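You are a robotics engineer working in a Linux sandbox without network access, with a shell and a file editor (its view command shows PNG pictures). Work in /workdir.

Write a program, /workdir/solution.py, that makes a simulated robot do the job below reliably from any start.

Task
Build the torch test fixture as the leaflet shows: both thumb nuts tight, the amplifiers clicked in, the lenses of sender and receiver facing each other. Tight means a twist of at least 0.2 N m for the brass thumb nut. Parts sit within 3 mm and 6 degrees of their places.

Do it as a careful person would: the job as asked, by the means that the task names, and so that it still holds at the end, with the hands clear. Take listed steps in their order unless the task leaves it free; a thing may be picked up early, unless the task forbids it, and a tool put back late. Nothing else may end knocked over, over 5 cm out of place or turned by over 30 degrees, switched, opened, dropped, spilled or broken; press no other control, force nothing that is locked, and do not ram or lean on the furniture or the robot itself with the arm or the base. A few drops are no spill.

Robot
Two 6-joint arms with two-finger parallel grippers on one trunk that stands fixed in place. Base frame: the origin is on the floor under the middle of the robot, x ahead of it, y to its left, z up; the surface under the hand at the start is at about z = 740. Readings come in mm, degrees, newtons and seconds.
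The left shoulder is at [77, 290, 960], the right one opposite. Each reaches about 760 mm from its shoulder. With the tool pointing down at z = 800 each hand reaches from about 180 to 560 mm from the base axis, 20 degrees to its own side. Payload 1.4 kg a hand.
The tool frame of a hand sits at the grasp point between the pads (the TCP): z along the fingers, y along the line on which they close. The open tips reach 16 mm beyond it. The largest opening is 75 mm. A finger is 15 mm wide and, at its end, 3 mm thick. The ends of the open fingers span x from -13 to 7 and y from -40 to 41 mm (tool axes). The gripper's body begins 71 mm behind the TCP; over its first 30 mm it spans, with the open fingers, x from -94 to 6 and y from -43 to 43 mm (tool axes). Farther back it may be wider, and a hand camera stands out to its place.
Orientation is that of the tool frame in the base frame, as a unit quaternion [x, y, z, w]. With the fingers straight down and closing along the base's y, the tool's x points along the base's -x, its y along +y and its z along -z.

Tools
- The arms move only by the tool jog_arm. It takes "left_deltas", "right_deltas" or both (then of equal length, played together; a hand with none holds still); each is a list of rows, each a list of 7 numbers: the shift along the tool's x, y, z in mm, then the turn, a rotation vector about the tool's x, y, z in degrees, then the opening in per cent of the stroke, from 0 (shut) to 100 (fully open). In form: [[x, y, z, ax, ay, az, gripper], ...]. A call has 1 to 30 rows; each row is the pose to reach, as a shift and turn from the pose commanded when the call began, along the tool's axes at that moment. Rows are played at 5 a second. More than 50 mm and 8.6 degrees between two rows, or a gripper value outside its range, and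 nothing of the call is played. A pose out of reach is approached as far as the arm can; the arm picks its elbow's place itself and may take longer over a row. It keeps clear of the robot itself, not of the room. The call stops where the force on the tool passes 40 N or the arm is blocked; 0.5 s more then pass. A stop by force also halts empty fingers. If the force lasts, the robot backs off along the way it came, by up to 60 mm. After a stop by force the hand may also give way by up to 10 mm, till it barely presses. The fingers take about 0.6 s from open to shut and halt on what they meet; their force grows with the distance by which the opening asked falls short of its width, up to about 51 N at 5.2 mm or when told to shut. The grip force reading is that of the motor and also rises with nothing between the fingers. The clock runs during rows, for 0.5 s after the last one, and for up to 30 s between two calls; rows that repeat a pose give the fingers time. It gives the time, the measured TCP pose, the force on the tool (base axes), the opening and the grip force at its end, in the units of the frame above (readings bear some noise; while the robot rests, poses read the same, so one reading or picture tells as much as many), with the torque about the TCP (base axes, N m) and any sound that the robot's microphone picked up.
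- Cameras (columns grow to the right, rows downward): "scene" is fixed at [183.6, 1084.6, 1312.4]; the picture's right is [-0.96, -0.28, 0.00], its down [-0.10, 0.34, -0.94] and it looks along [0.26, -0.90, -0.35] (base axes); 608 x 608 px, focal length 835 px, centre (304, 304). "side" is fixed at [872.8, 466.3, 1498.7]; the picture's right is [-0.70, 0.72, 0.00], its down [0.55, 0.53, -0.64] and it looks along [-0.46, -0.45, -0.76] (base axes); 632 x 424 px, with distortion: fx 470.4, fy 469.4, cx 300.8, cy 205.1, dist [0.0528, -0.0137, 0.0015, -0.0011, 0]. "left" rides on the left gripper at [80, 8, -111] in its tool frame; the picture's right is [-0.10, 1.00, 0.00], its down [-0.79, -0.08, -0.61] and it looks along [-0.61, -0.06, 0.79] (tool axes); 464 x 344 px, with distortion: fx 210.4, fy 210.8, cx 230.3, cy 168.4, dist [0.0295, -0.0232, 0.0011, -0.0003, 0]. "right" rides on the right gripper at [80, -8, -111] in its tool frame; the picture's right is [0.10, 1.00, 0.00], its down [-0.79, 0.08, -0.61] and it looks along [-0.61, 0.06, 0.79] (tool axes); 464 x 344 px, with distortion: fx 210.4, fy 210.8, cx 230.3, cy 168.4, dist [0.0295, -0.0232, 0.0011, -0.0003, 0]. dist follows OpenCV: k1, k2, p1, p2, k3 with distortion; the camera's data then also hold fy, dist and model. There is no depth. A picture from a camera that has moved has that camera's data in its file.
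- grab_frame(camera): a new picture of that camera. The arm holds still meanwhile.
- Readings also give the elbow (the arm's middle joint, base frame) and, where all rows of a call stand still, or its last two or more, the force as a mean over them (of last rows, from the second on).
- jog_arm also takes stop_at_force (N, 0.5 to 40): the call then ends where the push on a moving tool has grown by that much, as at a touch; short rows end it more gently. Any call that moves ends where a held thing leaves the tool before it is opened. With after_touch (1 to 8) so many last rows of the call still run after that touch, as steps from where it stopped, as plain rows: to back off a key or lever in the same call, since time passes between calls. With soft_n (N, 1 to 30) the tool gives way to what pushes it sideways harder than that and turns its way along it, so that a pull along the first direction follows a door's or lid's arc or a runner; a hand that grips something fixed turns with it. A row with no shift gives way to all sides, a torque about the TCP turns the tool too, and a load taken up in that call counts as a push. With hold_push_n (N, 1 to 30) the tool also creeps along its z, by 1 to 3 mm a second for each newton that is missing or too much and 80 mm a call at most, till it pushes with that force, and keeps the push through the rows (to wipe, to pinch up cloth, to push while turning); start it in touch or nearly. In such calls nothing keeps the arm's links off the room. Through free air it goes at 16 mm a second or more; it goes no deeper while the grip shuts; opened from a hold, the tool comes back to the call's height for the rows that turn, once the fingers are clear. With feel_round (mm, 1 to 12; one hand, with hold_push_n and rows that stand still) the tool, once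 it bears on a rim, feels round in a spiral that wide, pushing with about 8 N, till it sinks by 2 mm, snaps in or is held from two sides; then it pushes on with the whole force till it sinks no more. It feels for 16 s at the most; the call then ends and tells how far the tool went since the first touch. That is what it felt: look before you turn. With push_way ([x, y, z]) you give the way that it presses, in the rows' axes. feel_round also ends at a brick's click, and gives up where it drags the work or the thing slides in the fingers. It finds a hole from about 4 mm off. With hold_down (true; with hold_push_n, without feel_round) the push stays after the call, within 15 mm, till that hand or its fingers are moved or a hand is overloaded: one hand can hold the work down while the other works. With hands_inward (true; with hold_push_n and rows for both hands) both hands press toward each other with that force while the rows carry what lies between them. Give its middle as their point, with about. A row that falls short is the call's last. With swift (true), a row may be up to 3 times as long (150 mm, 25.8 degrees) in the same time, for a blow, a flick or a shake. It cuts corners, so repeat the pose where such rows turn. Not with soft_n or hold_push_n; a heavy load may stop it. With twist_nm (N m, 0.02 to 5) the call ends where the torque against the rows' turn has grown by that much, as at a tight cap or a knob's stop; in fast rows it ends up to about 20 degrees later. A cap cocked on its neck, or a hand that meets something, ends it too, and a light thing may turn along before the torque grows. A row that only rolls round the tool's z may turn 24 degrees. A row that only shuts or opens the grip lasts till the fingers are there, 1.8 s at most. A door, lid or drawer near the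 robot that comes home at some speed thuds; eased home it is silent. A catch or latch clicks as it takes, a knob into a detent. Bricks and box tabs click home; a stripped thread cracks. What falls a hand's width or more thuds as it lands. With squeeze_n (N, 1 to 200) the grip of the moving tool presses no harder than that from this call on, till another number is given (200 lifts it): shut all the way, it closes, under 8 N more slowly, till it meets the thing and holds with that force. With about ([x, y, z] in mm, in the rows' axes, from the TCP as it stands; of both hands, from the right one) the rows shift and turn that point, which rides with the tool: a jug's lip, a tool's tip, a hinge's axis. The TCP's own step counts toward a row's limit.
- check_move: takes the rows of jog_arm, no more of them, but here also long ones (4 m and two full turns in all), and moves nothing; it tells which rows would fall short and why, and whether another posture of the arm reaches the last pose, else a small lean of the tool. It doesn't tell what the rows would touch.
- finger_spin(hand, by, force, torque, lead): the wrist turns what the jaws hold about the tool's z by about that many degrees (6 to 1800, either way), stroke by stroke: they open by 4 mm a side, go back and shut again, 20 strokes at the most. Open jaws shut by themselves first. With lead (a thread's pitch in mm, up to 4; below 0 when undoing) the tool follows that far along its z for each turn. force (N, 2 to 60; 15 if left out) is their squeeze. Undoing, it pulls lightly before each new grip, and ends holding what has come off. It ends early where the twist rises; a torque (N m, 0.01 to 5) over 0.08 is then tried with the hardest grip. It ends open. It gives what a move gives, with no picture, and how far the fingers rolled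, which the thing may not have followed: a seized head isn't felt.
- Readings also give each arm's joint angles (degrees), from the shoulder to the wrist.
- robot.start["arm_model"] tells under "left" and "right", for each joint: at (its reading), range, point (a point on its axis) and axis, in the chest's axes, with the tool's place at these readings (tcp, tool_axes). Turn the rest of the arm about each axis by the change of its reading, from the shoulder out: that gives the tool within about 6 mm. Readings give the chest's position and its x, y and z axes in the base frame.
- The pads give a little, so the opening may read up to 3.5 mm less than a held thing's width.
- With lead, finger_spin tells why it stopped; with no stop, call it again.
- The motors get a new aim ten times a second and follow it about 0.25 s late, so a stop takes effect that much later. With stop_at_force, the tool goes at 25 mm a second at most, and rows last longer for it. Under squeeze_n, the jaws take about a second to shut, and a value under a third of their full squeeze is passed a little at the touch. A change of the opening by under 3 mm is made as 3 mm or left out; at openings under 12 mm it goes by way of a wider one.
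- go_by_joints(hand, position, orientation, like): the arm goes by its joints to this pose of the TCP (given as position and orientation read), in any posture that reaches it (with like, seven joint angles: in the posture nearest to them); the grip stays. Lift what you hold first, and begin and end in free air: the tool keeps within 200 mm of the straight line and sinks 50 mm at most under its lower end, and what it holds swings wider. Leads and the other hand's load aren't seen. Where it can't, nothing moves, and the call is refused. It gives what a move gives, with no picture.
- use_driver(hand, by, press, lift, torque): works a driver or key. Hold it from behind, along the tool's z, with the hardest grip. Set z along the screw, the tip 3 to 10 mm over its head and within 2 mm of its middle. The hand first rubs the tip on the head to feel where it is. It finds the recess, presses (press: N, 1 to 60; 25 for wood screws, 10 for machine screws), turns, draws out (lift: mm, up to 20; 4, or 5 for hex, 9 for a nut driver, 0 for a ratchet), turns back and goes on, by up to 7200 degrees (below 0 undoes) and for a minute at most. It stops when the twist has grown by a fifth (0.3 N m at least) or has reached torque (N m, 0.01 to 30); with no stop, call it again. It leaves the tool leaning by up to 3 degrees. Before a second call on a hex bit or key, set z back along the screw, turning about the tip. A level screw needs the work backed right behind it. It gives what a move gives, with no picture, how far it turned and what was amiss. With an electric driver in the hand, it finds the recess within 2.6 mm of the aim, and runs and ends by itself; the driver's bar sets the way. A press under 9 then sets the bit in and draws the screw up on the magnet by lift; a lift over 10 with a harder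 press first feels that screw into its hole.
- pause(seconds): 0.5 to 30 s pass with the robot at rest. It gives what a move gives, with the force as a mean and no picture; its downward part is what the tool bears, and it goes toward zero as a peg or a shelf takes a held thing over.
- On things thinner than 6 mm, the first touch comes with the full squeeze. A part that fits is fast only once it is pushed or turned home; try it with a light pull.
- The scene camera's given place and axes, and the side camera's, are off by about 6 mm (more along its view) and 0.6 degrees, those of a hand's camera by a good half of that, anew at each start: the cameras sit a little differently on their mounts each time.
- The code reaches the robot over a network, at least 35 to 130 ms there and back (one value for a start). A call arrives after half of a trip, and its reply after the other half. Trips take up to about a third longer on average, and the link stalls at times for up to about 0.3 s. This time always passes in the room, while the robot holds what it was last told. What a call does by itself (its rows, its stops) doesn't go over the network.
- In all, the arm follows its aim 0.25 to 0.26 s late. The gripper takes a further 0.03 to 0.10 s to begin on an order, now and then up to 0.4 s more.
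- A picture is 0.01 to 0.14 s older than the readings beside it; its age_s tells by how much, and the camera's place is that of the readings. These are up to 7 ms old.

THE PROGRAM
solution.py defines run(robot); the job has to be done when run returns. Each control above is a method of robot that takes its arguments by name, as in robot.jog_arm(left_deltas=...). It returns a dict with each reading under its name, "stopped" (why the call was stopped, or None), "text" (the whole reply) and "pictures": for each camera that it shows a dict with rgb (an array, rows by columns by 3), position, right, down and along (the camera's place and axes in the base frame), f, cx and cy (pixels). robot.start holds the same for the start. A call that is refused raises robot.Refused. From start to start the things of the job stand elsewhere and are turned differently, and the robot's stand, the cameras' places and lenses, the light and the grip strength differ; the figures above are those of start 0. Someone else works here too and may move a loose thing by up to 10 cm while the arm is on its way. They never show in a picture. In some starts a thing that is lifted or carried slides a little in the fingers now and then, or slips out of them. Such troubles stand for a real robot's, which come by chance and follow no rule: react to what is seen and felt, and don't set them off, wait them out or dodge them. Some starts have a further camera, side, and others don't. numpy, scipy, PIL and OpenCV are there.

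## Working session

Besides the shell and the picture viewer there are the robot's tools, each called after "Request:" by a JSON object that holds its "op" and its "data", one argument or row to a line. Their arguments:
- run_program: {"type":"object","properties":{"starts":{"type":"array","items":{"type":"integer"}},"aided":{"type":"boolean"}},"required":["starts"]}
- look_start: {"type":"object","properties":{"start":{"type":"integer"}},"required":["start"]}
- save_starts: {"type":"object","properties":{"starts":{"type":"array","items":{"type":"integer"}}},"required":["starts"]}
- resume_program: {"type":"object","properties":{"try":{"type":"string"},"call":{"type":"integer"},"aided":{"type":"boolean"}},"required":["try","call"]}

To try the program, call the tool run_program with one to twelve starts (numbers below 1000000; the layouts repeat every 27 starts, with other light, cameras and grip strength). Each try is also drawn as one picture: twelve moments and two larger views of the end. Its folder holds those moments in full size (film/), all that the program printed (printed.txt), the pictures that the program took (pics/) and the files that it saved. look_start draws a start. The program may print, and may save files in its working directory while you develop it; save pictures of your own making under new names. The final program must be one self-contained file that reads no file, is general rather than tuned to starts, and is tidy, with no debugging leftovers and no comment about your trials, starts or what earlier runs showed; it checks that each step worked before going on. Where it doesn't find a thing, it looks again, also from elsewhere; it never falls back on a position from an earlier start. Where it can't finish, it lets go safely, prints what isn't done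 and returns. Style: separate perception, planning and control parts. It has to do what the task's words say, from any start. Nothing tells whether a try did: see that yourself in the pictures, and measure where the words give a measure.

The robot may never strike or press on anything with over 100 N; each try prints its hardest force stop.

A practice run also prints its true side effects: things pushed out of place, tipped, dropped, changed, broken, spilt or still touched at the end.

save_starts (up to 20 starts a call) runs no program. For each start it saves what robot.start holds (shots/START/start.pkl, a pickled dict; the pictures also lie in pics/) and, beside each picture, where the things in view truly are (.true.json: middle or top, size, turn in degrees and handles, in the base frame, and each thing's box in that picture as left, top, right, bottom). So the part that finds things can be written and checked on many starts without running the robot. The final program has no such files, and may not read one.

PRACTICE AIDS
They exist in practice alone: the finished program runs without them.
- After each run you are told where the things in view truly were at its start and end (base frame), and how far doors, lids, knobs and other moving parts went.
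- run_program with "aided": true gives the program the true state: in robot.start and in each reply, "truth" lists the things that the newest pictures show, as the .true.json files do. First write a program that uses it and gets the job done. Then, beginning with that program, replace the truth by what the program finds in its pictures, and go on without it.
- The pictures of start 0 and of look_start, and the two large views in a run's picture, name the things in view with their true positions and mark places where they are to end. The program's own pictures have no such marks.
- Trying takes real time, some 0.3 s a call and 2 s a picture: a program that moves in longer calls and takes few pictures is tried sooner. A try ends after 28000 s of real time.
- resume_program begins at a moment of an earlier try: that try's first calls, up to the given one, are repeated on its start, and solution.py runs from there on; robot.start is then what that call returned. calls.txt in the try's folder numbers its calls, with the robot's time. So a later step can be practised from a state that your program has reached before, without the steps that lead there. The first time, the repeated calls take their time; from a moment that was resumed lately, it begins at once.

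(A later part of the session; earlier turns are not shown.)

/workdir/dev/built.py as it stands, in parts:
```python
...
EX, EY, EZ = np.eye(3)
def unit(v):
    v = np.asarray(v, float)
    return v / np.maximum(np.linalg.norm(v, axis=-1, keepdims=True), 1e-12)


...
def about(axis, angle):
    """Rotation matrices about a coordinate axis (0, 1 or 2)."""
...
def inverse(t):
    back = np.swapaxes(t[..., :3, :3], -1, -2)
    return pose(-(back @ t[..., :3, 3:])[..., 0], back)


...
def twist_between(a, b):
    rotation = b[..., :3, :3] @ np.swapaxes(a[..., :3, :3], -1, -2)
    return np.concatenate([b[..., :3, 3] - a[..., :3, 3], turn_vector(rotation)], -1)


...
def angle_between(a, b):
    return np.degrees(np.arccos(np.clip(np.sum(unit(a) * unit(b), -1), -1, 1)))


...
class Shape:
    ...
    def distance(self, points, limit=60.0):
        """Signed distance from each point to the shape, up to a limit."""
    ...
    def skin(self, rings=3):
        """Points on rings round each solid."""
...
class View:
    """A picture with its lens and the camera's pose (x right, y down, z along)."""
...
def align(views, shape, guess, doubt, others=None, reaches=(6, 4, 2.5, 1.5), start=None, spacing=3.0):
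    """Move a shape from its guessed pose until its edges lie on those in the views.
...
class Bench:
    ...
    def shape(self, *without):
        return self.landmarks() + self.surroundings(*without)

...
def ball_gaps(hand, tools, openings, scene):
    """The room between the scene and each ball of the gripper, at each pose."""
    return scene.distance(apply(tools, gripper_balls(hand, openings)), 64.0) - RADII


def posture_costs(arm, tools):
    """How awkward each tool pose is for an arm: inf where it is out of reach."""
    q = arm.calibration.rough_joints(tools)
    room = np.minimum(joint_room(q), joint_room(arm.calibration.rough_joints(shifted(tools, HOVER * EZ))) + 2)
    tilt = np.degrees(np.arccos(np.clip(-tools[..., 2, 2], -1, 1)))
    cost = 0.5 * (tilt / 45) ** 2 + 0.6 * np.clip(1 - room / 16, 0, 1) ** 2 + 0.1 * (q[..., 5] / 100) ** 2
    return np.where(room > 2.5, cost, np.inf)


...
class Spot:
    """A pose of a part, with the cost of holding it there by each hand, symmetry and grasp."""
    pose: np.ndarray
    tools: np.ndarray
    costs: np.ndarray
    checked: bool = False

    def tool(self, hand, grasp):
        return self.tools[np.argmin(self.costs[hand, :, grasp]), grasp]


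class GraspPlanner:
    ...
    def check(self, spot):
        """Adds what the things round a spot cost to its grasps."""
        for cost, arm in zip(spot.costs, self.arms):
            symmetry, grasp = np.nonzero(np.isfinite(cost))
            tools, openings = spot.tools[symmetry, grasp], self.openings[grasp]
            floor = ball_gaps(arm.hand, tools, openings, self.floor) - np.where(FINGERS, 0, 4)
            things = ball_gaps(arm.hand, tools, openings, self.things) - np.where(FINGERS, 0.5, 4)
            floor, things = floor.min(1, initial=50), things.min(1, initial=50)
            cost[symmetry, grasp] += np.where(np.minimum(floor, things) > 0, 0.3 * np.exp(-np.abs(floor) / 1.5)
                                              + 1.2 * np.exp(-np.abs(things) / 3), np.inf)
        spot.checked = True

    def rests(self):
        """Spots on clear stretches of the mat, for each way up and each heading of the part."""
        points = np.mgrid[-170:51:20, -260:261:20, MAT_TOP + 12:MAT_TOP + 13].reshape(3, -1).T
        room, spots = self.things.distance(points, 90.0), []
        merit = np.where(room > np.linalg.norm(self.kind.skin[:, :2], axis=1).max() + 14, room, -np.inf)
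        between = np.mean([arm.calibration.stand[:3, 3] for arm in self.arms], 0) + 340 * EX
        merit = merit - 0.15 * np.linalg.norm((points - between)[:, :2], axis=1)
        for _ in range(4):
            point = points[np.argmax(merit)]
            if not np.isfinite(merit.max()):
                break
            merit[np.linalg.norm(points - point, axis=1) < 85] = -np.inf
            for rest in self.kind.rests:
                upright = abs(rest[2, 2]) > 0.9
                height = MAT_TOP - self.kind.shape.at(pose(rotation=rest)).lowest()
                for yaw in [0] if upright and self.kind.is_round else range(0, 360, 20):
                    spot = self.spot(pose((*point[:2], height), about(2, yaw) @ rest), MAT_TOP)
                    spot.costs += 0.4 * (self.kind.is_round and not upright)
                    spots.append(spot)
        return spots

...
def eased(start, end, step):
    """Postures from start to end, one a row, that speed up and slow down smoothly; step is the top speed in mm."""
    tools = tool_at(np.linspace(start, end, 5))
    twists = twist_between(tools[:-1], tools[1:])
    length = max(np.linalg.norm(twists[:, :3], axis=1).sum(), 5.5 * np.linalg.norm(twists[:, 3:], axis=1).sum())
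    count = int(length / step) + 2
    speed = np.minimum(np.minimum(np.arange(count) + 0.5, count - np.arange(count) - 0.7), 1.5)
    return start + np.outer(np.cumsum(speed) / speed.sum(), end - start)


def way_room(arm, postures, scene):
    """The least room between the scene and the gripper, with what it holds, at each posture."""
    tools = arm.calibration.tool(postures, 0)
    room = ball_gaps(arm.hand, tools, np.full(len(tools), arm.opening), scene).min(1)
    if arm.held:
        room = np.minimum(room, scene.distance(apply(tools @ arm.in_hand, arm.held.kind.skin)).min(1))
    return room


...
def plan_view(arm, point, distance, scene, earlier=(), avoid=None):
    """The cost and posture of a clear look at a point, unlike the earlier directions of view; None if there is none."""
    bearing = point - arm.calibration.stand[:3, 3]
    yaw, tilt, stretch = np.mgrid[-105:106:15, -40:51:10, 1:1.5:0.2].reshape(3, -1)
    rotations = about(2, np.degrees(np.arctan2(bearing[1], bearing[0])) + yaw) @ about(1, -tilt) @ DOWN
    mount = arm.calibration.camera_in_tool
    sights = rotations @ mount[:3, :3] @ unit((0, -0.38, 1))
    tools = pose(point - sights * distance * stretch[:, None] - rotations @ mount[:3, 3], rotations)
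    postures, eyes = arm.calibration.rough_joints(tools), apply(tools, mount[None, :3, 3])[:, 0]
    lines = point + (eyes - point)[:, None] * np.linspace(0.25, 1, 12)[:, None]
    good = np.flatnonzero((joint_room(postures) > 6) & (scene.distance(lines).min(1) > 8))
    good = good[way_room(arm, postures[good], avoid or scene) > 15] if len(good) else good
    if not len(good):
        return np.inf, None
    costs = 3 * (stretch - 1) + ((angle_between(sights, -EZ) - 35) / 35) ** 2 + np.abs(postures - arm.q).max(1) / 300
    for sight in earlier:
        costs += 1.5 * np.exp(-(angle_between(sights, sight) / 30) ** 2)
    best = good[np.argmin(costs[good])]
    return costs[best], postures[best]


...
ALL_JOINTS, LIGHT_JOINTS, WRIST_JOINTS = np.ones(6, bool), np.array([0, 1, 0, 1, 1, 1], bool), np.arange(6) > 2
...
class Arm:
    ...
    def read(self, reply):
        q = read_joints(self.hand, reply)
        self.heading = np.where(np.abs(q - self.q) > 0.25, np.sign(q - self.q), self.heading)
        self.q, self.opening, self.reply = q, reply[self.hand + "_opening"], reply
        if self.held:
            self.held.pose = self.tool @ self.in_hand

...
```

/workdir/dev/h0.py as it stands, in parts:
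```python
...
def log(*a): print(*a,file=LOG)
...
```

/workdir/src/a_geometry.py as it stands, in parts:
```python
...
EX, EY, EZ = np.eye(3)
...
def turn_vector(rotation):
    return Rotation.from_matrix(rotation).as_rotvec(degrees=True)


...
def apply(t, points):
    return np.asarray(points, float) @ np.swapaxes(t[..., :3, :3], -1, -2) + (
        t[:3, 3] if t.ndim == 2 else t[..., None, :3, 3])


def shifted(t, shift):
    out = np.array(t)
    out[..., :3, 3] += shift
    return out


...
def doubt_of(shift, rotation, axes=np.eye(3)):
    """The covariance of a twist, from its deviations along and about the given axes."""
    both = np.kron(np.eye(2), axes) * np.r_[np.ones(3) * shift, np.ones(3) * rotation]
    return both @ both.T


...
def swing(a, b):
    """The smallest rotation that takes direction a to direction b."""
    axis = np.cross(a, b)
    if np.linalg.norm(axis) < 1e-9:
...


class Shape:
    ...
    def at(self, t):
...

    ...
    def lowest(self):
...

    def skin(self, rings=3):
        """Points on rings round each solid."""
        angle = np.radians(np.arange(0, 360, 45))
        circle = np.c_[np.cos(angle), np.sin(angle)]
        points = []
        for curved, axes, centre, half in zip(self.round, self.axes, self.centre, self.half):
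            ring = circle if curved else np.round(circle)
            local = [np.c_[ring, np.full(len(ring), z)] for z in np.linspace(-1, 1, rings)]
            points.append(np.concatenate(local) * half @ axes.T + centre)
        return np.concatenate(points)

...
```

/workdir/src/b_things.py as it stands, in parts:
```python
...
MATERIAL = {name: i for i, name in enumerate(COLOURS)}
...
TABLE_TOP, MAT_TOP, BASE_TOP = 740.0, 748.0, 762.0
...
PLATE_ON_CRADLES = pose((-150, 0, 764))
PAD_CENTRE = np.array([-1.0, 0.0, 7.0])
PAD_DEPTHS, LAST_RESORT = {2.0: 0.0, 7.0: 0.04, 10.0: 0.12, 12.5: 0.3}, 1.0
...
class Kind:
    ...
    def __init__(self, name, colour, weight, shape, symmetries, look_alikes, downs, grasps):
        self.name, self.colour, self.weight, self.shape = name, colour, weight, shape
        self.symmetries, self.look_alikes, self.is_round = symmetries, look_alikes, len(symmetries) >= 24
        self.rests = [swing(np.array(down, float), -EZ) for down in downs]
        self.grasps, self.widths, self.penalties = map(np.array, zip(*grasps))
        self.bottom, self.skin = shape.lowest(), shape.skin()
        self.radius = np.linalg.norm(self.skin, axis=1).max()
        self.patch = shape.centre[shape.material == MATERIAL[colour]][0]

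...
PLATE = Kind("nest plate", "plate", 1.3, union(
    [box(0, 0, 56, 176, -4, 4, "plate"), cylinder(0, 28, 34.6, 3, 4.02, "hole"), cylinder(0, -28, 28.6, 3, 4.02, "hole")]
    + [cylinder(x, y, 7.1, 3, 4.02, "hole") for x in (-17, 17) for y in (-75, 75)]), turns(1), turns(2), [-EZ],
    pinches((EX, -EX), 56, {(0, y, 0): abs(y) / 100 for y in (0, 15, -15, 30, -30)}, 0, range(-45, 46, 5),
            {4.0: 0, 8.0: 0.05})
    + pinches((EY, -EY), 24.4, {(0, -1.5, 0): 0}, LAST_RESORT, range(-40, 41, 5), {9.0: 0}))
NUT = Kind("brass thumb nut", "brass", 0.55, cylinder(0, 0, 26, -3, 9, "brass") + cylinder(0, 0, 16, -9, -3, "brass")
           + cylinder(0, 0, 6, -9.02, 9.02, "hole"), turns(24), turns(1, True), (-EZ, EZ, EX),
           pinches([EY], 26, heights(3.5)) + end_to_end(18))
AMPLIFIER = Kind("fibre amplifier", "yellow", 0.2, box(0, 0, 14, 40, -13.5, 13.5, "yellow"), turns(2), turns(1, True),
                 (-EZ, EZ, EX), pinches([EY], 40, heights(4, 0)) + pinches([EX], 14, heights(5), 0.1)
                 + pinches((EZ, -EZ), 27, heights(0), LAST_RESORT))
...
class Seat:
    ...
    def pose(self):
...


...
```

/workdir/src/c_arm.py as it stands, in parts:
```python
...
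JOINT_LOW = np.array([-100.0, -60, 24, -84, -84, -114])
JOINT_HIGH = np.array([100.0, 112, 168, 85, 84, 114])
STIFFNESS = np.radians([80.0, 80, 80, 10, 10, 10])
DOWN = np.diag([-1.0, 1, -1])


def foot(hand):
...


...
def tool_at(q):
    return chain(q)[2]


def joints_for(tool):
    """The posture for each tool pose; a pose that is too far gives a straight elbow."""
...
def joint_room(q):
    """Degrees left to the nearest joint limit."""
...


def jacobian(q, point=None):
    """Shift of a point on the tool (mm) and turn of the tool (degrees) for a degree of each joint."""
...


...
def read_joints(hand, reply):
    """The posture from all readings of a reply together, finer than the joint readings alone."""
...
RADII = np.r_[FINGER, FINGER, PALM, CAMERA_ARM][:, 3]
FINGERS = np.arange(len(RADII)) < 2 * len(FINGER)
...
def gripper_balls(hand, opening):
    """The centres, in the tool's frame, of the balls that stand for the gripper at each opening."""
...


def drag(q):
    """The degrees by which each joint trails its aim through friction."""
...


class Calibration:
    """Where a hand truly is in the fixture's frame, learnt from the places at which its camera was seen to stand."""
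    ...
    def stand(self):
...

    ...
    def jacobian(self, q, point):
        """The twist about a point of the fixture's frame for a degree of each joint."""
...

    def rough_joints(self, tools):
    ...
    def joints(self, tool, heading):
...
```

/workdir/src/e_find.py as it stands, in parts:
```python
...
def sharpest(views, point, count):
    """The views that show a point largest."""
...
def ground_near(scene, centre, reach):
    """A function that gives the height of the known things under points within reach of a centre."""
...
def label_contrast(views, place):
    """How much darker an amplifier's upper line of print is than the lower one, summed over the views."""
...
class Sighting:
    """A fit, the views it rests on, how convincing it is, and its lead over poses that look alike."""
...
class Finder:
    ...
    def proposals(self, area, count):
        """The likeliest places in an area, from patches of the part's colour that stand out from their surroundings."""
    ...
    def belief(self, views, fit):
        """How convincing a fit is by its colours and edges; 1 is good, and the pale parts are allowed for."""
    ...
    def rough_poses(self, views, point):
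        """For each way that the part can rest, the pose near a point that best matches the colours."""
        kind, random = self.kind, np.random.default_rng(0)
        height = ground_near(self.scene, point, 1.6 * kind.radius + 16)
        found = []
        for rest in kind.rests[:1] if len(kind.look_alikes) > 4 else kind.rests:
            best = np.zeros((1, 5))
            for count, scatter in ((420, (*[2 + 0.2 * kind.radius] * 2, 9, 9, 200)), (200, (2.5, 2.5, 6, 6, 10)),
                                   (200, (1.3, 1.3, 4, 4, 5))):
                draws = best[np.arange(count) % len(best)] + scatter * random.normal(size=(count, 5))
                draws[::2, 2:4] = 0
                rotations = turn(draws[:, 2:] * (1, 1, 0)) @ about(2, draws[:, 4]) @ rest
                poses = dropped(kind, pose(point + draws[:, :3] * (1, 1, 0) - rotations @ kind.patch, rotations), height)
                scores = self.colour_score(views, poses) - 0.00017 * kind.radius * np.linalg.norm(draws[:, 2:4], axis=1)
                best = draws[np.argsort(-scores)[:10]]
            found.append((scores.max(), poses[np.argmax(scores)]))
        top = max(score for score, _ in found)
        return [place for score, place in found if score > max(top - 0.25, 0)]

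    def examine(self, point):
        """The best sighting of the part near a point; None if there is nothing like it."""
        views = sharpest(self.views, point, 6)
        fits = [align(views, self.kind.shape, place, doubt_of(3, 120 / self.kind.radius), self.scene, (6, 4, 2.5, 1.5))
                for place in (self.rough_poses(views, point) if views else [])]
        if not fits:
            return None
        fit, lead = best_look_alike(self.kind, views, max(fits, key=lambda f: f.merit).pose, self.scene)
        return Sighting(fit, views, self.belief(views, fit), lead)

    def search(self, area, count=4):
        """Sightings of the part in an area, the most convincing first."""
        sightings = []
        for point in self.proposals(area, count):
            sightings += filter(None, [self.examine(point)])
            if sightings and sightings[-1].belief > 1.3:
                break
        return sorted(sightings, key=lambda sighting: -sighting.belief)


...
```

```bash
cd /workdir && cp -r src bak/src_0640 && python3 - <<'EOF'
import re
def sub(f,a,b,n=1):
    s=open(f).read(); assert s.count(a)>=1,(f,a); open(f,'w').write(s.replace(a,b) if n==0 else s.replace(a,b,n))
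# geometry: denser skin on long boxes
sub('src/a_geometry.py','''            ring = circle if curved else np.round(circle)
''','''            grid = np.array(list(itertools.product(*(np.linspace(-1, 1, 3 + int(h / 16) // 2 * 2) for h in half[:2]))))
            ring = circle if curved else grid[np.abs(grid).max(1) == 1]
''')
# things: look-alikes without the identity
sub('src/b_things.py','''        self.symmetries, self.look_alikes, self.is_round = symmetries, look_alikes, len(symmetries) >= 24
''','''        self.symmetries, self.is_round = symmetries, len(symmetries) >= 24
        self.look_alikes = look_alikes[np.trace(look_alikes, axis1=1, axis2=2) < 3.9]
''')
sub('src/e_find.py',re.search(r'def best_look_alike.*?else np.inf\n',open('src/e_find.py').read(),re.S).group(0),'''def levelled(kind, place, scene):
    """The pose near a given one in which a part rests level on flat ground; None if there is none."""
    axis, steepest = place[:3, 2], place[:3, np.argmax(np.abs(place[2, :3]))]
    lying = kind.is_round and abs(axis[2]) < 0.7
    righting = swing(axis, axis * (1, 1, 0)) if lying else swing(steepest * np.sign(steepest[2]), EZ)
    level = pose(place[:3, 3], righting @ place[:3, :3])
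    ground = ground_near(scene, place[:3, 3], kind.radius + 4)(apply(level, np.r_[[np.zeros(3)], 0.85 * kind.skin]))
    rise = ground.max() - kind.shape.at(level).lowest()
    flat = ground[0] > ground.max() - 0.5 and abs(rise) < 8 and np.linalg.norm(turn_vector(righting)) < 12
    return shifted(level, rise * EZ) if flat else None


def resting_fit(kind, views, place, others):
    """A fit near a pose: level on the ground, unless the views clearly show the part leaning."""
    free = align(views, kind.shape, place, doubt_of(2, 5), others, (4, 2.5, 1.5))
    level = levelled(kind, place, others)
    if level is None:
        return free
    flat = align(views, kind.shape, level, doubt_of((2, 2, 0.1), (0.1, 0.1, 5)), others, (4, 2.5, 1.5))
    return max(flat, replace(free, seen=0.88 * free.seen - 3), key=lambda fit: fit.merit)


def best_look_alike(kind, views, place, others, favour=0.0):
    """The best fit among a favoured pose and those that are easily mistaken for it, and its lead over the next."""
    rivals = place @ kind.look_alikes
    if len(rivals) > 3:
        rivals = sorted(rivals, key=lambda p: -align(views, kind.shape, p, doubt_of(0.5, 1), others, [1.5]).merit)[:3]
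    fits = [resting_fit(kind, views, p, others) for p in [place, *rivals]]
    merits = [fit.merit + (200 * label_contrast(views, fit.pose) if kind is AMPLIFIER else 0) for fit in fits]
    merits[0] += favour
    return fits[np.argmax(merits)], np.diff(np.sort(merits + [-np.inf]))[-1]
''')
sub('src/e_find.py','if len(kind.look_alikes) > 4 else','if len(kind.look_alikes) > 3 else')
sub('src/e_find.py','''        for point in self.proposals(area, count):
''','''        if self.kind is PLATE:
            sightings.append(self.examine_pose(sharpest(self.views, PLATE_ON_CRADLES[:3, 3], 6), PLATE_ON_CRADLES))
        for point in [] if sightings and sightings[0].fit.share > 0.5 else self.proposals(area, count):
''')
sub('src/e_find.py','''        if not fits:
            return None
        fit, lead = best_look_alike(self.kind, views, max(fits, key=lambda f: f.merit).pose, self.scene)
        return Sighting(fit, views, self.belief(views, fit), lead)
''','''        return self.examine_pose(views, max(fits, key=lambda fit: fit.merit).pose) if fits else None

    def examine_pose(self, views, place):
        fit, lead = best_look_alike(self.kind, views, place, self.scene)
        return Sighting(fit, views, self.belief(views, fit), lead)
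''')
EOF
export OMP_NUM_THREADS=1; time python3 dev/t1.py
```

```text
27 t51 plat: 1.35 (0.72) | nest: 1.35 (0.46) | send: 1.22/11 (0.21) | ampl: 1.31 1.07 - | nut: 1.44 1.01/10 - | buff: 1.48 1.50 1.51 1.49 - | gaug: 1.07 (0.81) | rece: 1.27/2 - | hold: 0.94 (0.76) | post: 1.74 0.90 (0.69)
29 t50 plat: 1.12 (0.88) | nest: 1.30 (0.61) | send: 1.37 (0.16) | ampl: 1.45 1.30 (0.20) | nut: 1.12/15 1.09/14 - | buff: 1.49 1.42 1.10 1.08 - | gaug: 1.28 (0.99) | rece: 1.39/7 - | hold: 1.14 (0.64) | post: 1.36 1.49 (0.53)
32 t53 plat: 1.11 (0.55) | nest: 1.28 (0.56) | send: 1.38/15 (-0.05) | ampl: 1.48 1.37 (0.01) | nut: 1.22 0.89/5[BAD e1 t0/180 n6] - | buff: 1.50 1.47 1.46 1.46 - | gaug: 1.34 (0.80) | rece: 1.07/12 - | hold: 0.78/3[BAD e236 t90/0 n6] (0.74) | post: 1.36 1.38 (0.85)
35 t55 plat: 1.37 (0.68) | nest: 1.37 (0.28) | send: 1.18/8 - | ampl: 1.44 1.25 (-0.01) | nut: 1.45 1.48 - | buff: 1.44 1.35 1.37 1.05 - | gaug: 0.99[BAD e3 t90/90 n6] (0.85) | rece: 1.44/9 - | hold: 1.06 (0.73) | post: 1.47 0.95 (0.84)

37 t54 plat: 1.38 (0.51) | nest: 1.26 (0.72) | send: 1.53 - | ampl: 1.41 1.00 - | nut: 1.53 1.14/19 - | buff: 1.32 1.54 1.20 1.10 (0.45) | gaug: 1.28 (0.80) | rece: 1.06/9 - | hold: 1.00 (0.74) | post: 1.22 1.03 (0.59)
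40 t55 plat: 1.25 (0.76) | nest: 1.29 (0.57) | send: 1.58/9 (0.24) | ampl: 1.20/8 0.84 (0.02) | nut: 1.52 1.46 - | buff: 1.44 1.08 0.93 0.85 - | gaug: 1.22 (0.83) | rece: 1.32 - | hold: 1.17 (0.69) | post: 1.69 1.17 (0.81)
42 t53 plat: 1.12 (0.51) | nest: 1.40 (0.46) | send: 0.98/1[BAD e13 t99/90 n6] (0.39) | ampl: 0.83 0.67/12[BAD e10 t88/90 n6] (0.67) | nut: 1.51 1.49 (0.33) | buff: 1.53 1.49 1.54 1.11 - | gaug: 0.78[BAD e154 t89/90 n6] (0.42) | rece: - - | hold: 1.13 (0.70) | post: 0.96[BAD e118 t94/0 n6] 0.84[BAD e6 t1/0 n6] (0.35)
real	3m31.195s
user	5m55.467s
sys	0m12.279s
```

```bash
cd /workdir && cat > src/h_control.py <<'EOF'
# ----------------------------------------------------------------------------
# Control: moving a soft arm with sticky joints
# ----------------------------------------------------------------------------
ROW_TIME, JOINT_LAG = 0.2, np.array([0.04, 0.04, 0.04, 0.25, 0.25, 0.25])
DROOP = np.array([0, 0.15, 0.25, 0, 0, 0])
SHAKE = np.array([1.9, 1.9, -1.7, -1.7, 1.45, 1.45, -1.25, -1.25, 1.1, 1.1, 0])
FULL_OPENING, FULL_SQUEEZE = 75.0, 200


class Trouble(Exception):
    """A step did not work out; the message says how."""


class Stopped(Trouble):
    """A move was cut short or refused by the robot."""


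class Arm:
    """One arm: its readings, its motors' aim, and what its gripper holds."""

    def __init__(self, robot, hand):
        self.robot, self.hand, self.partner = robot, hand, None
        self.q, self.heading = read_joints(hand, robot.start), np.zeros(6)
        self.aim, self.grip, self.heard = None, FULL_OPENING, ""
        self.held, self.in_hand, self.load, self.sag = None, None, 0.0, np.zeros(6)
        mount = inverse(shifted(tool_at(self.q), foot(hand))) @ View(robot.start["pictures"][hand]).given
        self.calibration = Calibration(pose(foot(hand)), mount)
        self.read(robot.start)

    @property
    def tool(self):
        return self.calibration.tool(self.q, self.heading)

    def read(self, reply):
        q = read_joints(self.hand, reply)
        self.heading = np.where(np.abs(q - self.q) > 0.25, np.sign(q - self.q), self.heading)
        self.q, self.opening, self.moment = q, reply[self.hand + "_opening"], np.array(reply[self.hand + "_moment"])
        self.angles, self.heard = reply[self.hand + "_joint angles"], self.heard + str(reply.get("heard") or "")
        if self.held:
            self.held.pose = self.tool @ self.in_hand

    def send(self, control, **arguments):
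        """Calls one of the robot's controls. After a stop, the aims of both arms are unknown."""
        try:
            reply = getattr(self.robot, control)(**arguments)
        except self.robot.Refused as refusal:
            raise Stopped(f"refused: {refusal}") from None
        self.read(reply)
        self.partner.read(reply)
        if reply["stopped"]:
            self.aim = self.partner.aim = None
            raise Stopped(reply["stopped"])

    def take_aim(self, rise=0.0):
        """Sets the motors' aim to a known posture, where the arm stands or a little above."""
        q = np.clip(joints_for(shifted(tool_at(self.q), rise * EZ)), JOINT_LOW + 1, JOINT_HIGH - 1)
        tool = shifted(tool_at(q), foot(self.hand))
        self.send("go_by_joints", hand=self.hand, position=tool[:3, 3].tolist(), like=self.angles,
                  orientation=Rotation.from_matrix(tool[:3, :3]).as_quat().tolist())
        self.aim = q

    def jog(self, moves, grips, **options):
        rows = np.c_[moves[:, :3, 3], turn_vector(moves[:, :3, :3]), np.clip(grips / FULL_OPENING, 0, 1) * 100]
        self.grip = grips[-1]
        self.send("jog_arm", **{self.hand + "_deltas": rows.tolist()}, **options)

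    def play(self, aims, grips=None, **options):
        """Plays one aim a row, with more rows where a step would be too long."""
        if self.aim is None:
            self.take_aim()
        aims = np.r_[[self.aim], np.clip(aims, JOINT_LOW - 0.5, JOINT_HIGH + 0.5)]
        tools = tool_at(aims)
        steps = twist_between(tools[:-1], tools[1:])
        cuts = 1 + np.maximum(np.linalg.norm(steps[:, :3], axis=1) // 46, np.linalg.norm(steps[:, 3:], axis=1) // 8.2)
        grips = np.repeat(np.broadcast_to(self.grip if grips is None else grips, len(steps)), cuts.astype(int))
        aims = np.concatenate([np.linspace(a, b, int(n) + 1)[1:] for a, b, n in zip(aims, aims[1:], cuts)])
        for chunk in np.array_split(np.arange(len(aims)), (len(aims) + 29) // 30):
            self.jog(inverse(tool_at(self.aim)) @ tool_at(aims[chunk]), grips[chunk], **options)
            self.aim = aims[chunk[-1]]

    def set_grip(self, opening, squeeze=FULL_SQUEEZE):
        self.jog(np.array([pose(), pose()]), np.array([opening, opening], float), squeeze_n=squeeze)

    def bearing(self, q, force, point):
        """What to add to the aim at a posture for a point of the tool to press down with a force."""
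        slopes = self.calibration.jacobian(q, apply(self.calibration.tool(q, 0), point))
        return -force * np.degrees(slopes[2]) / 1000 / STIFFNESS

    def support(self, q):
        """What to add to the aim at a posture for the arm to stay there with its load."""
        return self.sag - DROOP + (self.bearing(q, -self.load, self.in_hand[:3, 3]) if self.load else 0)

    def follow(self, way, grips=None, extra=0.0, **options):
        """Leads the joints along a way, one posture a row, far enough ahead to overcome their friction and lag."""
        steps = np.diff(np.r_[[self.q], way], axis=0)
        leading = way + np.clip(steps / 0.01, -1, 1) * drag(way) + np.array([self.support(q) for q in way]) + extra
        aims = np.r_[leading + steps * JOINT_LAG / ROW_TIME, leading[-1:], [way[-1] + self.support(way[-1]) + extra]]
        self.play(aims, None if grips is None else np.where(np.arange(len(aims)) < len(way) / 2, *grips), **options)

    def glide(self, corners, speed=32.0, grip=None):
        """Moves through corner postures, changing the grip half way; speed is in mm a row."""
        corners = np.r_[[self.q], corners]
        ways = [eased(a, b, speed) for a, b in zip(corners, corners[1:]) if np.abs(b - a).max() > 0.01]
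        self.follow(np.concatenate(ways or [corners[-1:]]), None if grip is None else (self.grip, grip))
        if np.abs(self.q - corners[-1]).max() > 7:
            self.aim = None
            raise Stopped("the arm did not arrive")

    def posture_for(self, target, point=np.zeros(3), free=ALL_JOINTS, weights=(1, 1, 1, 1, 1, 1), start=None):
        """The posture that brings the tool, above all a point of it, to a target by some of the joints."""
        q, weights = (self.q if start is None else start).copy(), np.array(weights, float)
        for _ in range(4):
            heading = np.where(np.abs(q - self.q) > 0.25, np.sign(q - self.q), self.heading)
            now = self.calibration.tool(q, heading) @ pose(point)
            slopes = self.calibration.jacobian(q, now[:3, 3])[:, free] * weights[:, None]
            q[free] += np.linalg.lstsq(slopes, twist_between(now, target @ pose(point)) * weights, rcond=None)[0]
        return np.clip(q, JOINT_LOW, JOINT_HIGH)

    def error(self, target, point=np.zeros(3)):
        return twist_between(self.tool @ pose(point), target @ pose(point))

    def reach(self, target, point=np.zeros(3), speed=8.0):
        """Goes a short way to a target. The elbow, which sticks and slips most, stays put unless it is needed."""
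        q = self.posture_for(target, point, LIGHT_JOINTS, (1, 1, 1, 0.2, 0.2, 0.5))
        miss = twist_between(self.calibration.tool(q, self.heading) @ pose(point), target @ pose(point))
        self.glide([q if np.linalg.norm(miss) < 2.2 else self.posture_for(target, point)], speed)

    def rise(self, height, point=np.zeros(3), speed=5.0):
        """Raises or lowers a point of the tool by the shoulder alone."""
        self.glide([self.posture_for(shifted(self.tool, height * EZ), point, SHOULDER, (0, 0, 1, 0, 0, 0))], speed)

    def trim(self, target, point=np.zeros(3), tolerance=0.6, span=0.0, tries=3):
        """Brings a point of the tool, and a span either side of it, over its target by shaking the wrist into place."""
        for _ in range(tries):
            error = self.error(target, point)
            if np.hypot(np.linalg.norm(error[:2]), span * np.radians(error[5])) < tolerance:
                break
            q = self.posture_for(target, point, WRIST_JOINTS, (1, 1, 0.02, 0.05, 0.05, 0.3 + span / 57))
            self.play(q + self.support(q) + np.outer(SHAKE, drag(q) * WRIST_JOINTS * np.where(q > self.q, 1, -1)))
            short = np.clip(q - self.q, -1, 1) * WRIST_JOINTS
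            self.sag += 0.8 * (short - np.clip(short, -0.15, 0.15)) * bool(self.held)

    def line(self, shift, point, step):
        """Postures that carry a point of the tool along a straight line."""
        start, way, length = self.tool, [self.q], np.linalg.norm(shift)
        for share in np.linspace(0, 1, int(length / step) + 2)[1:]:
            way.append(self.posture_for(shifted(start, share * shift), point, LIGHT_JOINTS if length < 15 else ALL_JOINTS,
                                        (1, 1, 1, 0.15, 0.15, 0.3), way[-1]))
        return np.array(way[1:])

    def work_down(self, way, force, point, sway, twirl=0.7):
        """Follows a way while pressing down and circling the wrist, which eases a part into its fit."""
        rows, change = np.arange(len(way)), way[-1] - self.q
        circle = np.c_[np.zeros((len(way), 3)), np.cos(rows * np.pi / 2), np.sin(rows * np.pi / 2),
                       twirl * np.cos(rows * np.pi / 3)] * np.reshape(sway, (-1, 1))
        heading = np.where(SHOULDER, 1, np.sign(change) * (np.abs(change) > 0.3) * ~WRIST_JOINTS)
        aims = (way + self.support(way[-1]) + drag(way) * heading
                + np.outer(np.minimum((rows + 1) / 2, 1) * force, self.bearing(way[-1], 1, point)))
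        self.play(np.r_[aims + circle, aims[-1:]])

    def relax(self):
        """Takes all push and lift off what the hand touches."""
        self.play([self.q - DROOP])

    def let_go(self, opening):
        self.held, self.load, self.sag = None, 0.0, np.zeros(6)
        if self.aim is not None:
            self.relax()
        self.set_grip(opening)
EOF
python3 - <<'EOF'
import re
def sub(f,a,b,n=1):
    s=open(f).read(); assert s.count(a)>=1,(f,a); open(f,'w').write(s.replace(a,b,n))
sub('src/c_arm.py','DOWN = np.diag([-1.0, 1, -1])\n','''ALL_JOINTS, LIGHT_JOINTS = np.ones(6, bool), np.arange(6) != 2
SHOULDER, WRIST_JOINTS = np.arange(6) == 1, np.arange(6) > 2
DOWN = np.diag([-1.0, 1, -1])
''')
EOF
cat > src/g_plan.py <<'EOF'
# ----------------------------------------------------------------------------
# Planning: grasps, regrasps and ways through the air
# ----------------------------------------------------------------------------
FINGER_ROOM, HOVER, MOVE_COST = 12.0, 30.0, 1.5
TALLEST_LOOSE = 845.0
LOWEST_BALLS = [0, 3, 40, 43, 80, 84, 85, 89, 98]


def ball_gaps(hand, tools, openings, scene):
    """The room between the scene and each ball of the gripper, at each pose."""
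    return scene.distance(apply(tools, gripper_balls(hand, openings)), 76.0) - RADII


def tilt_of(tools):
    return angle_between(tools[..., :3, 2], -EZ)


def way_out(tools):
    """The steepest direction in which open fingers slide off a part."""
    return unit(EZ - tools[..., :3, 1] * tools[..., 2:3, 1])


def posture_costs(arm, tools):
    """How awkward each tool pose is for an arm: inf where it is out of reach."""
    q = arm.calibration.rough_joints(tools)
    room = np.minimum(joint_room(q), joint_room(arm.calibration.rough_joints(shifted(tools, HOVER * EZ))) + 2)
    cost = 0.5 * (tilt_of(tools) / 45) ** 2 + 0.6 * np.clip(1 - room / 16, 0, 1) ** 2 + 0.1 * (q[..., 5] / 100) ** 2
    return np.where(room > 2.5, cost, np.inf)


@dataclass(eq=False)
class Spot:
    """A pose of a part, with the cost of holding it there by each hand, symmetry and grasp."""
    pose: np.ndarray
    tools: np.ndarray
    costs: np.ndarray
    checked: bool = False

    def tool(self, hand, grasp):
        return self.tools[np.argmin(self.costs[hand, :, grasp]), grasp]


class GraspPlanner:
    """Finds the cheapest chain of grasps that takes a part to a seat, by way of rests on the mat if need be.

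    If a hand holds the part, its grasp comes first among all, and is allowed a tighter fit."""

    def __init__(self, arms, bench, part, last_resorts=False):
        self.arms, self.bench, self.kind = arms, bench, part.kind
        usable = (self.kind.penalties < LAST_RESORT) | last_resorts
        self.grasps, self.penalties = self.kind.grasps[usable], self.kind.penalties[usable]
        self.widths, self.allowances = self.kind.widths[usable], np.zeros(usable.sum())
        for arm in arms:
            if arm.held is part:
                self.grasps, self.penalties = np.r_[[inverse(arm.in_hand)], self.grasps], np.r_[0, self.penalties]
                self.widths, self.allowances = np.r_[arm.opening - 3, self.widths], np.r_[2.0, self.allowances]
        self.openings, scene = np.minimum(self.widths + FINGER_ROOM, 74), bench.shape(part)
        is_floor = np.isin(scene.material, (MATERIAL["table"], MATERIAL["mat"]))
        self.floor, self.things = scene[is_floor], scene[~is_floor]

    def spot(self, place, floor=TABLE_TOP):
        """Rates all grasps at a pose by reach, by their height over a level floor and by how the weight twists them."""
        tools = place @ self.kind.symmetries[:, None] @ self.grasps
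        costs = np.full((len(self.arms),) + tools.shape[:2], np.inf)
        symmetry, grasp = np.nonzero(tools[..., 2, 2] < -0.42)
        balls = apply(tools[symmetry, grasp], gripper_balls("left", self.openings)[:, LOWEST_BALLS][grasp])
        gaps = balls[..., 2] - RADII[LOWEST_BALLS] - floor - np.where(FINGERS[LOWEST_BALLS], 0, 3)
        clear = gaps.min(1, initial=50) + self.allowances[grasp] > 0
        symmetry, grasp = symmetry[clear], grasp[clear]
        held = tools[symmetry, grasp]
        levers = np.sum(np.cross(place[:3, 3] - (held @ pose(PAD_CENTRE))[:, :3, 3], EZ) * held[:, :3, 1], 1)
        for cost, arm in zip(costs, self.arms):
            cost[symmetry, grasp] = (posture_costs(arm, held) + self.penalties[grasp] / 2
                                     + (levers * self.kind.weight / 70) ** 2)
        return Spot(place, tools, costs)

    def check(self, spot):
        """Adds what the things round a spot cost to its grasps."""
        for cost, arm in zip(spot.costs, self.arms):
            symmetry, grasp = np.nonzero(np.isfinite(cost))
            tools, openings = spot.tools[symmetry, grasp], self.openings[grasp]
            floor = ball_gaps(arm.hand, tools, openings, self.floor) - np.where(FINGERS, 0, 4)
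            things = ball_gaps(arm.hand, tools, openings, self.things) - np.where(FINGERS, 0.5, 4)
            aslant = (np.abs(tools[:, 2, 1]) > 0.15) & (things.min(1, initial=50) > -2)
            leaving = shifted(tools[aslant], 20 * way_out(tools[aslant]))
            things[aslant] = np.minimum(things[aslant], ball_gaps(arm.hand, leaving, openings[aslant], self.things))
            floor, things = floor.min(1, initial=50), things.min(1, initial=50)
            cost[symmetry, grasp] += np.where(np.minimum(floor, things) + self.allowances[grasp] > 0, 0.3 * np.exp(
                -np.maximum(floor, 0) / 1.5) + 1.2 * np.exp(-np.maximum(things, 0) / 3), np.inf)
        spot.checked = True

    def rests(self):
        """Spots on clear stretches of the mat, for each way up and each heading of the part."""
        points = np.mgrid[-170:51:20, -260:261:20, MAT_TOP + 12:MAT_TOP + 13].reshape(3, -1).T
        room, spots = self.things.distance(points, 90.0), []
        merit = np.where(room > np.linalg.norm(self.kind.skin[:, :2], axis=1).max() + 14, room, -np.inf)
        between = np.mean([arm.calibration.stand[:3, 3] for arm in self.arms], 0) + 340 * EX
        merit = merit - 0.15 * np.linalg.norm((points - between)[:, :2], axis=1)
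        for _ in range(4):
            point = points[np.argmax(merit)]
            if not np.isfinite(merit.max()):
                break
            merit[np.linalg.norm(points - point, axis=1) < 85] = -np.inf
            for rest in self.kind.rests:
                upright = abs(rest[2, 2]) > 0.9
                height = MAT_TOP - self.kind.shape.at(pose(rotation=rest)).lowest()
                for yaw in [0] if upright and self.kind.is_round else range(0, 360, 20):
                    place = pose((*point[:2], height), about(2, yaw) @ rest)
                    if self.things.distance(apply(place, self.kind.skin)).min() > 8:
                        spots.append(self.spot(place, MAT_TOP))
                        spots[-1].costs += 0.4 * (self.kind.is_round and not upright)
        return spots

    def chain(self, start, spots, by_way_of_rest=False):
        """The cheapest way from a start on to spots[0], as (cost, [(hand, grasp, spot)])."""
        while True:
            costs = np.array([spot.costs.min(1).ravel() for spot in spots])
            to_go, following = costs[0] + MOVE_COST, np.zeros(costs.shape[1], int)
            for _ in range(3):
                via = costs + (costs + to_go).min(1)[:, None] + MOVE_COST
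                following, to_go = np.where(via.min(0) < to_go, via.argmin(0), following), np.minimum(to_go, via.min(0))
            here, moves = start.costs.min(1).ravel(), []
            if by_way_of_rest:
                via[0] = np.inf
                held = np.argmin(here)
                following[held], to_go[held] = via[:, held].argmin(), via[:, held].min()
            total = np.min(here + to_go)
            if not np.isfinite(total):
                return total, []
            while not moves or moves[-1][2] is not spots[0] and not by_way_of_rest:
                held = np.argmin(here + to_go)
                moves.append((*divmod(held, len(self.grasps)), spots[following[held]]))
                here = costs[following[held]]
            unchecked = {spot for spot in [start] + [move[2] for move in moves] if not spot.checked}
            if not unchecked:
                return total, moves
            for spot in unchecked:
                self.check(spot)

    def route(self, start, seat, by_way_of_rest=False):
        """The cost and the moves from a start to a seat, and the seat's spot."""
        goal = self.spot(self.bench.goal(seat))
        goal.costs += np.maximum(tilt_of(goal.tools) - seat.steepest, 0) / 4
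        cost, moves = self.chain(start, [goal], by_way_of_rest)
        if cost > 2 * MOVE_COST + 1:
            cost, moves = self.chain(start, [goal] + self.rests(), by_way_of_rest)
        return cost, moves, goal


@dataclass
class Pick:
    """The first grasp of a part on the way to its seat, and the cost of the whole way."""
    cost: float
    arm: object
    tool: np.ndarray
    width: float


def plan_pick(arms, bench, part, seat):
    for last_resorts in (False, True):
        planner = GraspPlanner(arms, bench, part, last_resorts)
        start = planner.spot(part.pose)
        cost, moves, _ = planner.route(start, seat)
        if moves:
            hand, grasp, _ = moves[0]
            return Pick(cost, arms[hand], start.tool(hand, grasp), planner.widths[grasp])
    return None


def plan_place(arms, bench, arm, seat, by_way_of_rest=False):
    """The pose to take a held part to next, and whether that is its seat; None if there is no way on."""
    for last_resorts in (False, True):
        planner = GraspPlanner(arms, bench, arm.held, last_resorts)
        start = Spot(None, None, np.full((len(arms), 1, len(planner.grasps)), np.inf), checked=True)
        start.costs[arms.index(arm), 0, 0] = 0
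        _, moves, goal = planner.route(start, seat, by_way_of_rest)
        if moves:
            hand, grasp, spot = moves[0]
            return spot.tool(hand, grasp) @ arm.in_hand, spot is goal
    return None


def plan_stroke(arms, bench, nut):
    """The arm, the grasp, and the first and last heading of the longest easy stroke that turns a nut clockwise."""
    planner, best = GraspPlanner(arms, bench, nut), (0, None)
    spot = planner.spot(nut.pose)
    planner.check(spot)
    count = len(NUT.symmetries)
    for arm, costs in zip(arms, spot.costs):
        for length in range(2, 14):
            stretches = np.mean([np.roll(costs, k, 0) for k in range(length + 1)], 0)
            first, grasp = np.unravel_index(np.argmin(stretches), stretches.shape)
            merit = np.log(length) + 3 - stretches[first, grasp]
            if merit > best[0]:
                best = merit, (arm, planner.grasps[grasp], first * 360 / count, (first - length) * 360 / count)
    return best[1]


def eased(start, end, step):
    """Postures from start to end, one a row, that speed up and slow down smoothly; step is the top speed in mm."""
    tools = tool_at(np.linspace(start, end, 5))
    twists = twist_between(tools[:-1], tools[1:])
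    length = max(np.linalg.norm(twists[:, :3], axis=1).sum(), 5.5 * np.linalg.norm(twists[:, 3:], axis=1).sum())
    count = int(length / step) + 2
    speed = np.minimum(np.minimum(np.arange(count) + 0.5, count - np.arange(count) - 0.7), 1.5)
    return start + np.outer(np.cumsum(speed) / speed.sum(), end - start)


def way_room(arm, postures, scene, opening=None):
    """The least room between the scene and the gripper, with what it holds, at each posture."""
    tools = arm.calibration.tool(postures, 0)
    room = ball_gaps(arm.hand, tools, np.full(len(tools), opening or arm.opening), scene).min(1)
    if arm.held:
        room = np.minimum(room, scene.distance(apply(tools @ arm.in_hand, arm.held.kind.skin)).min(1))
    return room


def plan_hover(arm, tool, scene, opening=None, least=20):
    """The posture least far off a tool pose that gives the hand room, if it can be with the elbow as at that pose."""
    final, postures = arm.calibration.joints(tool, 0), []
    for height in range(least, least + 111, 8):
        target = shifted(tool, height * EZ + (0 if arm.held else min(height, 30) * (way_out(tool) - EZ)))
        q = arm.posture_for(target, free=LIGHT_JOINTS, weights=(1, 1, 1, 0.1, 0.1, 0.1), start=final)
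        if np.linalg.norm(twist_between(arm.calibration.tool(q, 0), target)) > 3.5:
            q = arm.posture_for(target, start=final)
        postures.append((way_room(arm, q[None], scene, opening)[0] - 0.04 * height, q))
        if postures[-1][0] > 11:
            break
    return max(postures, key=lambda posture: posture[0])[1]


def plan_way(arm, goal, scene, opening=None):
    """Corner postures for a way to a goal posture that keeps clear of the scene; None if there is none.

    On a long way, an empty hand passes over all that may stand loose on the table."""
    ends, best = np.array([arm.q, goal]), (-np.inf, None)
    opening, end_tools = max(opening or 0, arm.opening), tool_at(ends)
    end_room, levels = way_room(arm, ends, scene, opening) - 1, end_tools[:, 2, 3]
    is_long = np.linalg.norm(np.diff(end_tools[:, :2, 3], axis=0)) > 60 and not arm.held
    lowest = max(levels.min(), (TALLEST_LOOSE + 25 - arm.calibration.stand[2, 3]) if is_long else -np.inf)
    for rise, pull in ((0, 0), (20, 0), (40, 0), (65, 0), (95, 0), (110, 60), (160, 40), (200, 110)):
        tools = shifted(end_tools, np.outer(np.maximum(lowest + rise - levels, 0), EZ)
                        - pull * unit(end_tools[:, :3, 3] * (1, 1, 0)))
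        corners = np.array([ends[0], *np.clip(joints_for(tools), JOINT_LOW, JOINT_HIGH), goal])
        postures = np.concatenate([eased(a, b, 9.0) for a, b in zip(corners, corners[1:])])
        away = np.linalg.norm((tool_at(postures)[:, None, :2, 3] - end_tools[:, :2, 3]), axis=2)
        wanted = np.minimum(28, (np.minimum(end_room, 14) + 0.5 * away).min(1))
        room = way_room(arm, postures, scene, opening)
        if np.min(room - wanted) > best[0] and room.min() > min(end_room.min() - 2, 6):
            best = np.min(room - wanted), corners[1:]
        if best[0] > 0:
            break
    return best[1]


def plan_view(arm, point, distance, scene, keep_out, earlier=()):
    """The cost and posture of a clear look at a point, unlike the earlier directions of view; None if there is none."""
    bearing = point - arm.calibration.stand[:3, 3]
    yaw, tilt, stretch = np.mgrid[-105:106:15, -40:51:10, 1:1.7:0.2].reshape(3, -1)
    rotations = about(2, np.degrees(np.arctan2(bearing[1], bearing[0])) + yaw) @ about(1, -tilt) @ DOWN
    mount = arm.calibration.camera_in_tool
    sights = rotations @ mount[:3, :3] @ unit((0, -0.38, 1))
    tools = pose(point - sights * distance * stretch[:, None] - rotations @ mount[:3, 3], rotations)
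    postures, eyes = arm.calibration.rough_joints(tools), apply(tools, mount[None, :3, 3])[:, 0]
    lines = point + (eyes - point)[:, None] * np.linspace(0.25, 1, 12)[:, None]
    good = np.flatnonzero((joint_room(postures) > 6) & (scene.distance(lines).min(1) > 8))
    good = good[way_room(arm, postures[good], keep_out) > 15] if len(good) else good
    if not len(good):
        return np.inf, None
    costs = 3 * (stretch - 1) + ((angle_between(sights, -EZ) - 35) / 35) ** 2 + np.abs(postures - arm.q).max(1) / 300
    for sight in earlier:
        costs += 1.5 * np.exp(-(angle_between(sights, sight) / 30) ** 2)
    best = good[np.argmin(costs[good])]
    return costs[best], postures[best]
EOF
```

```text
(no output)
```

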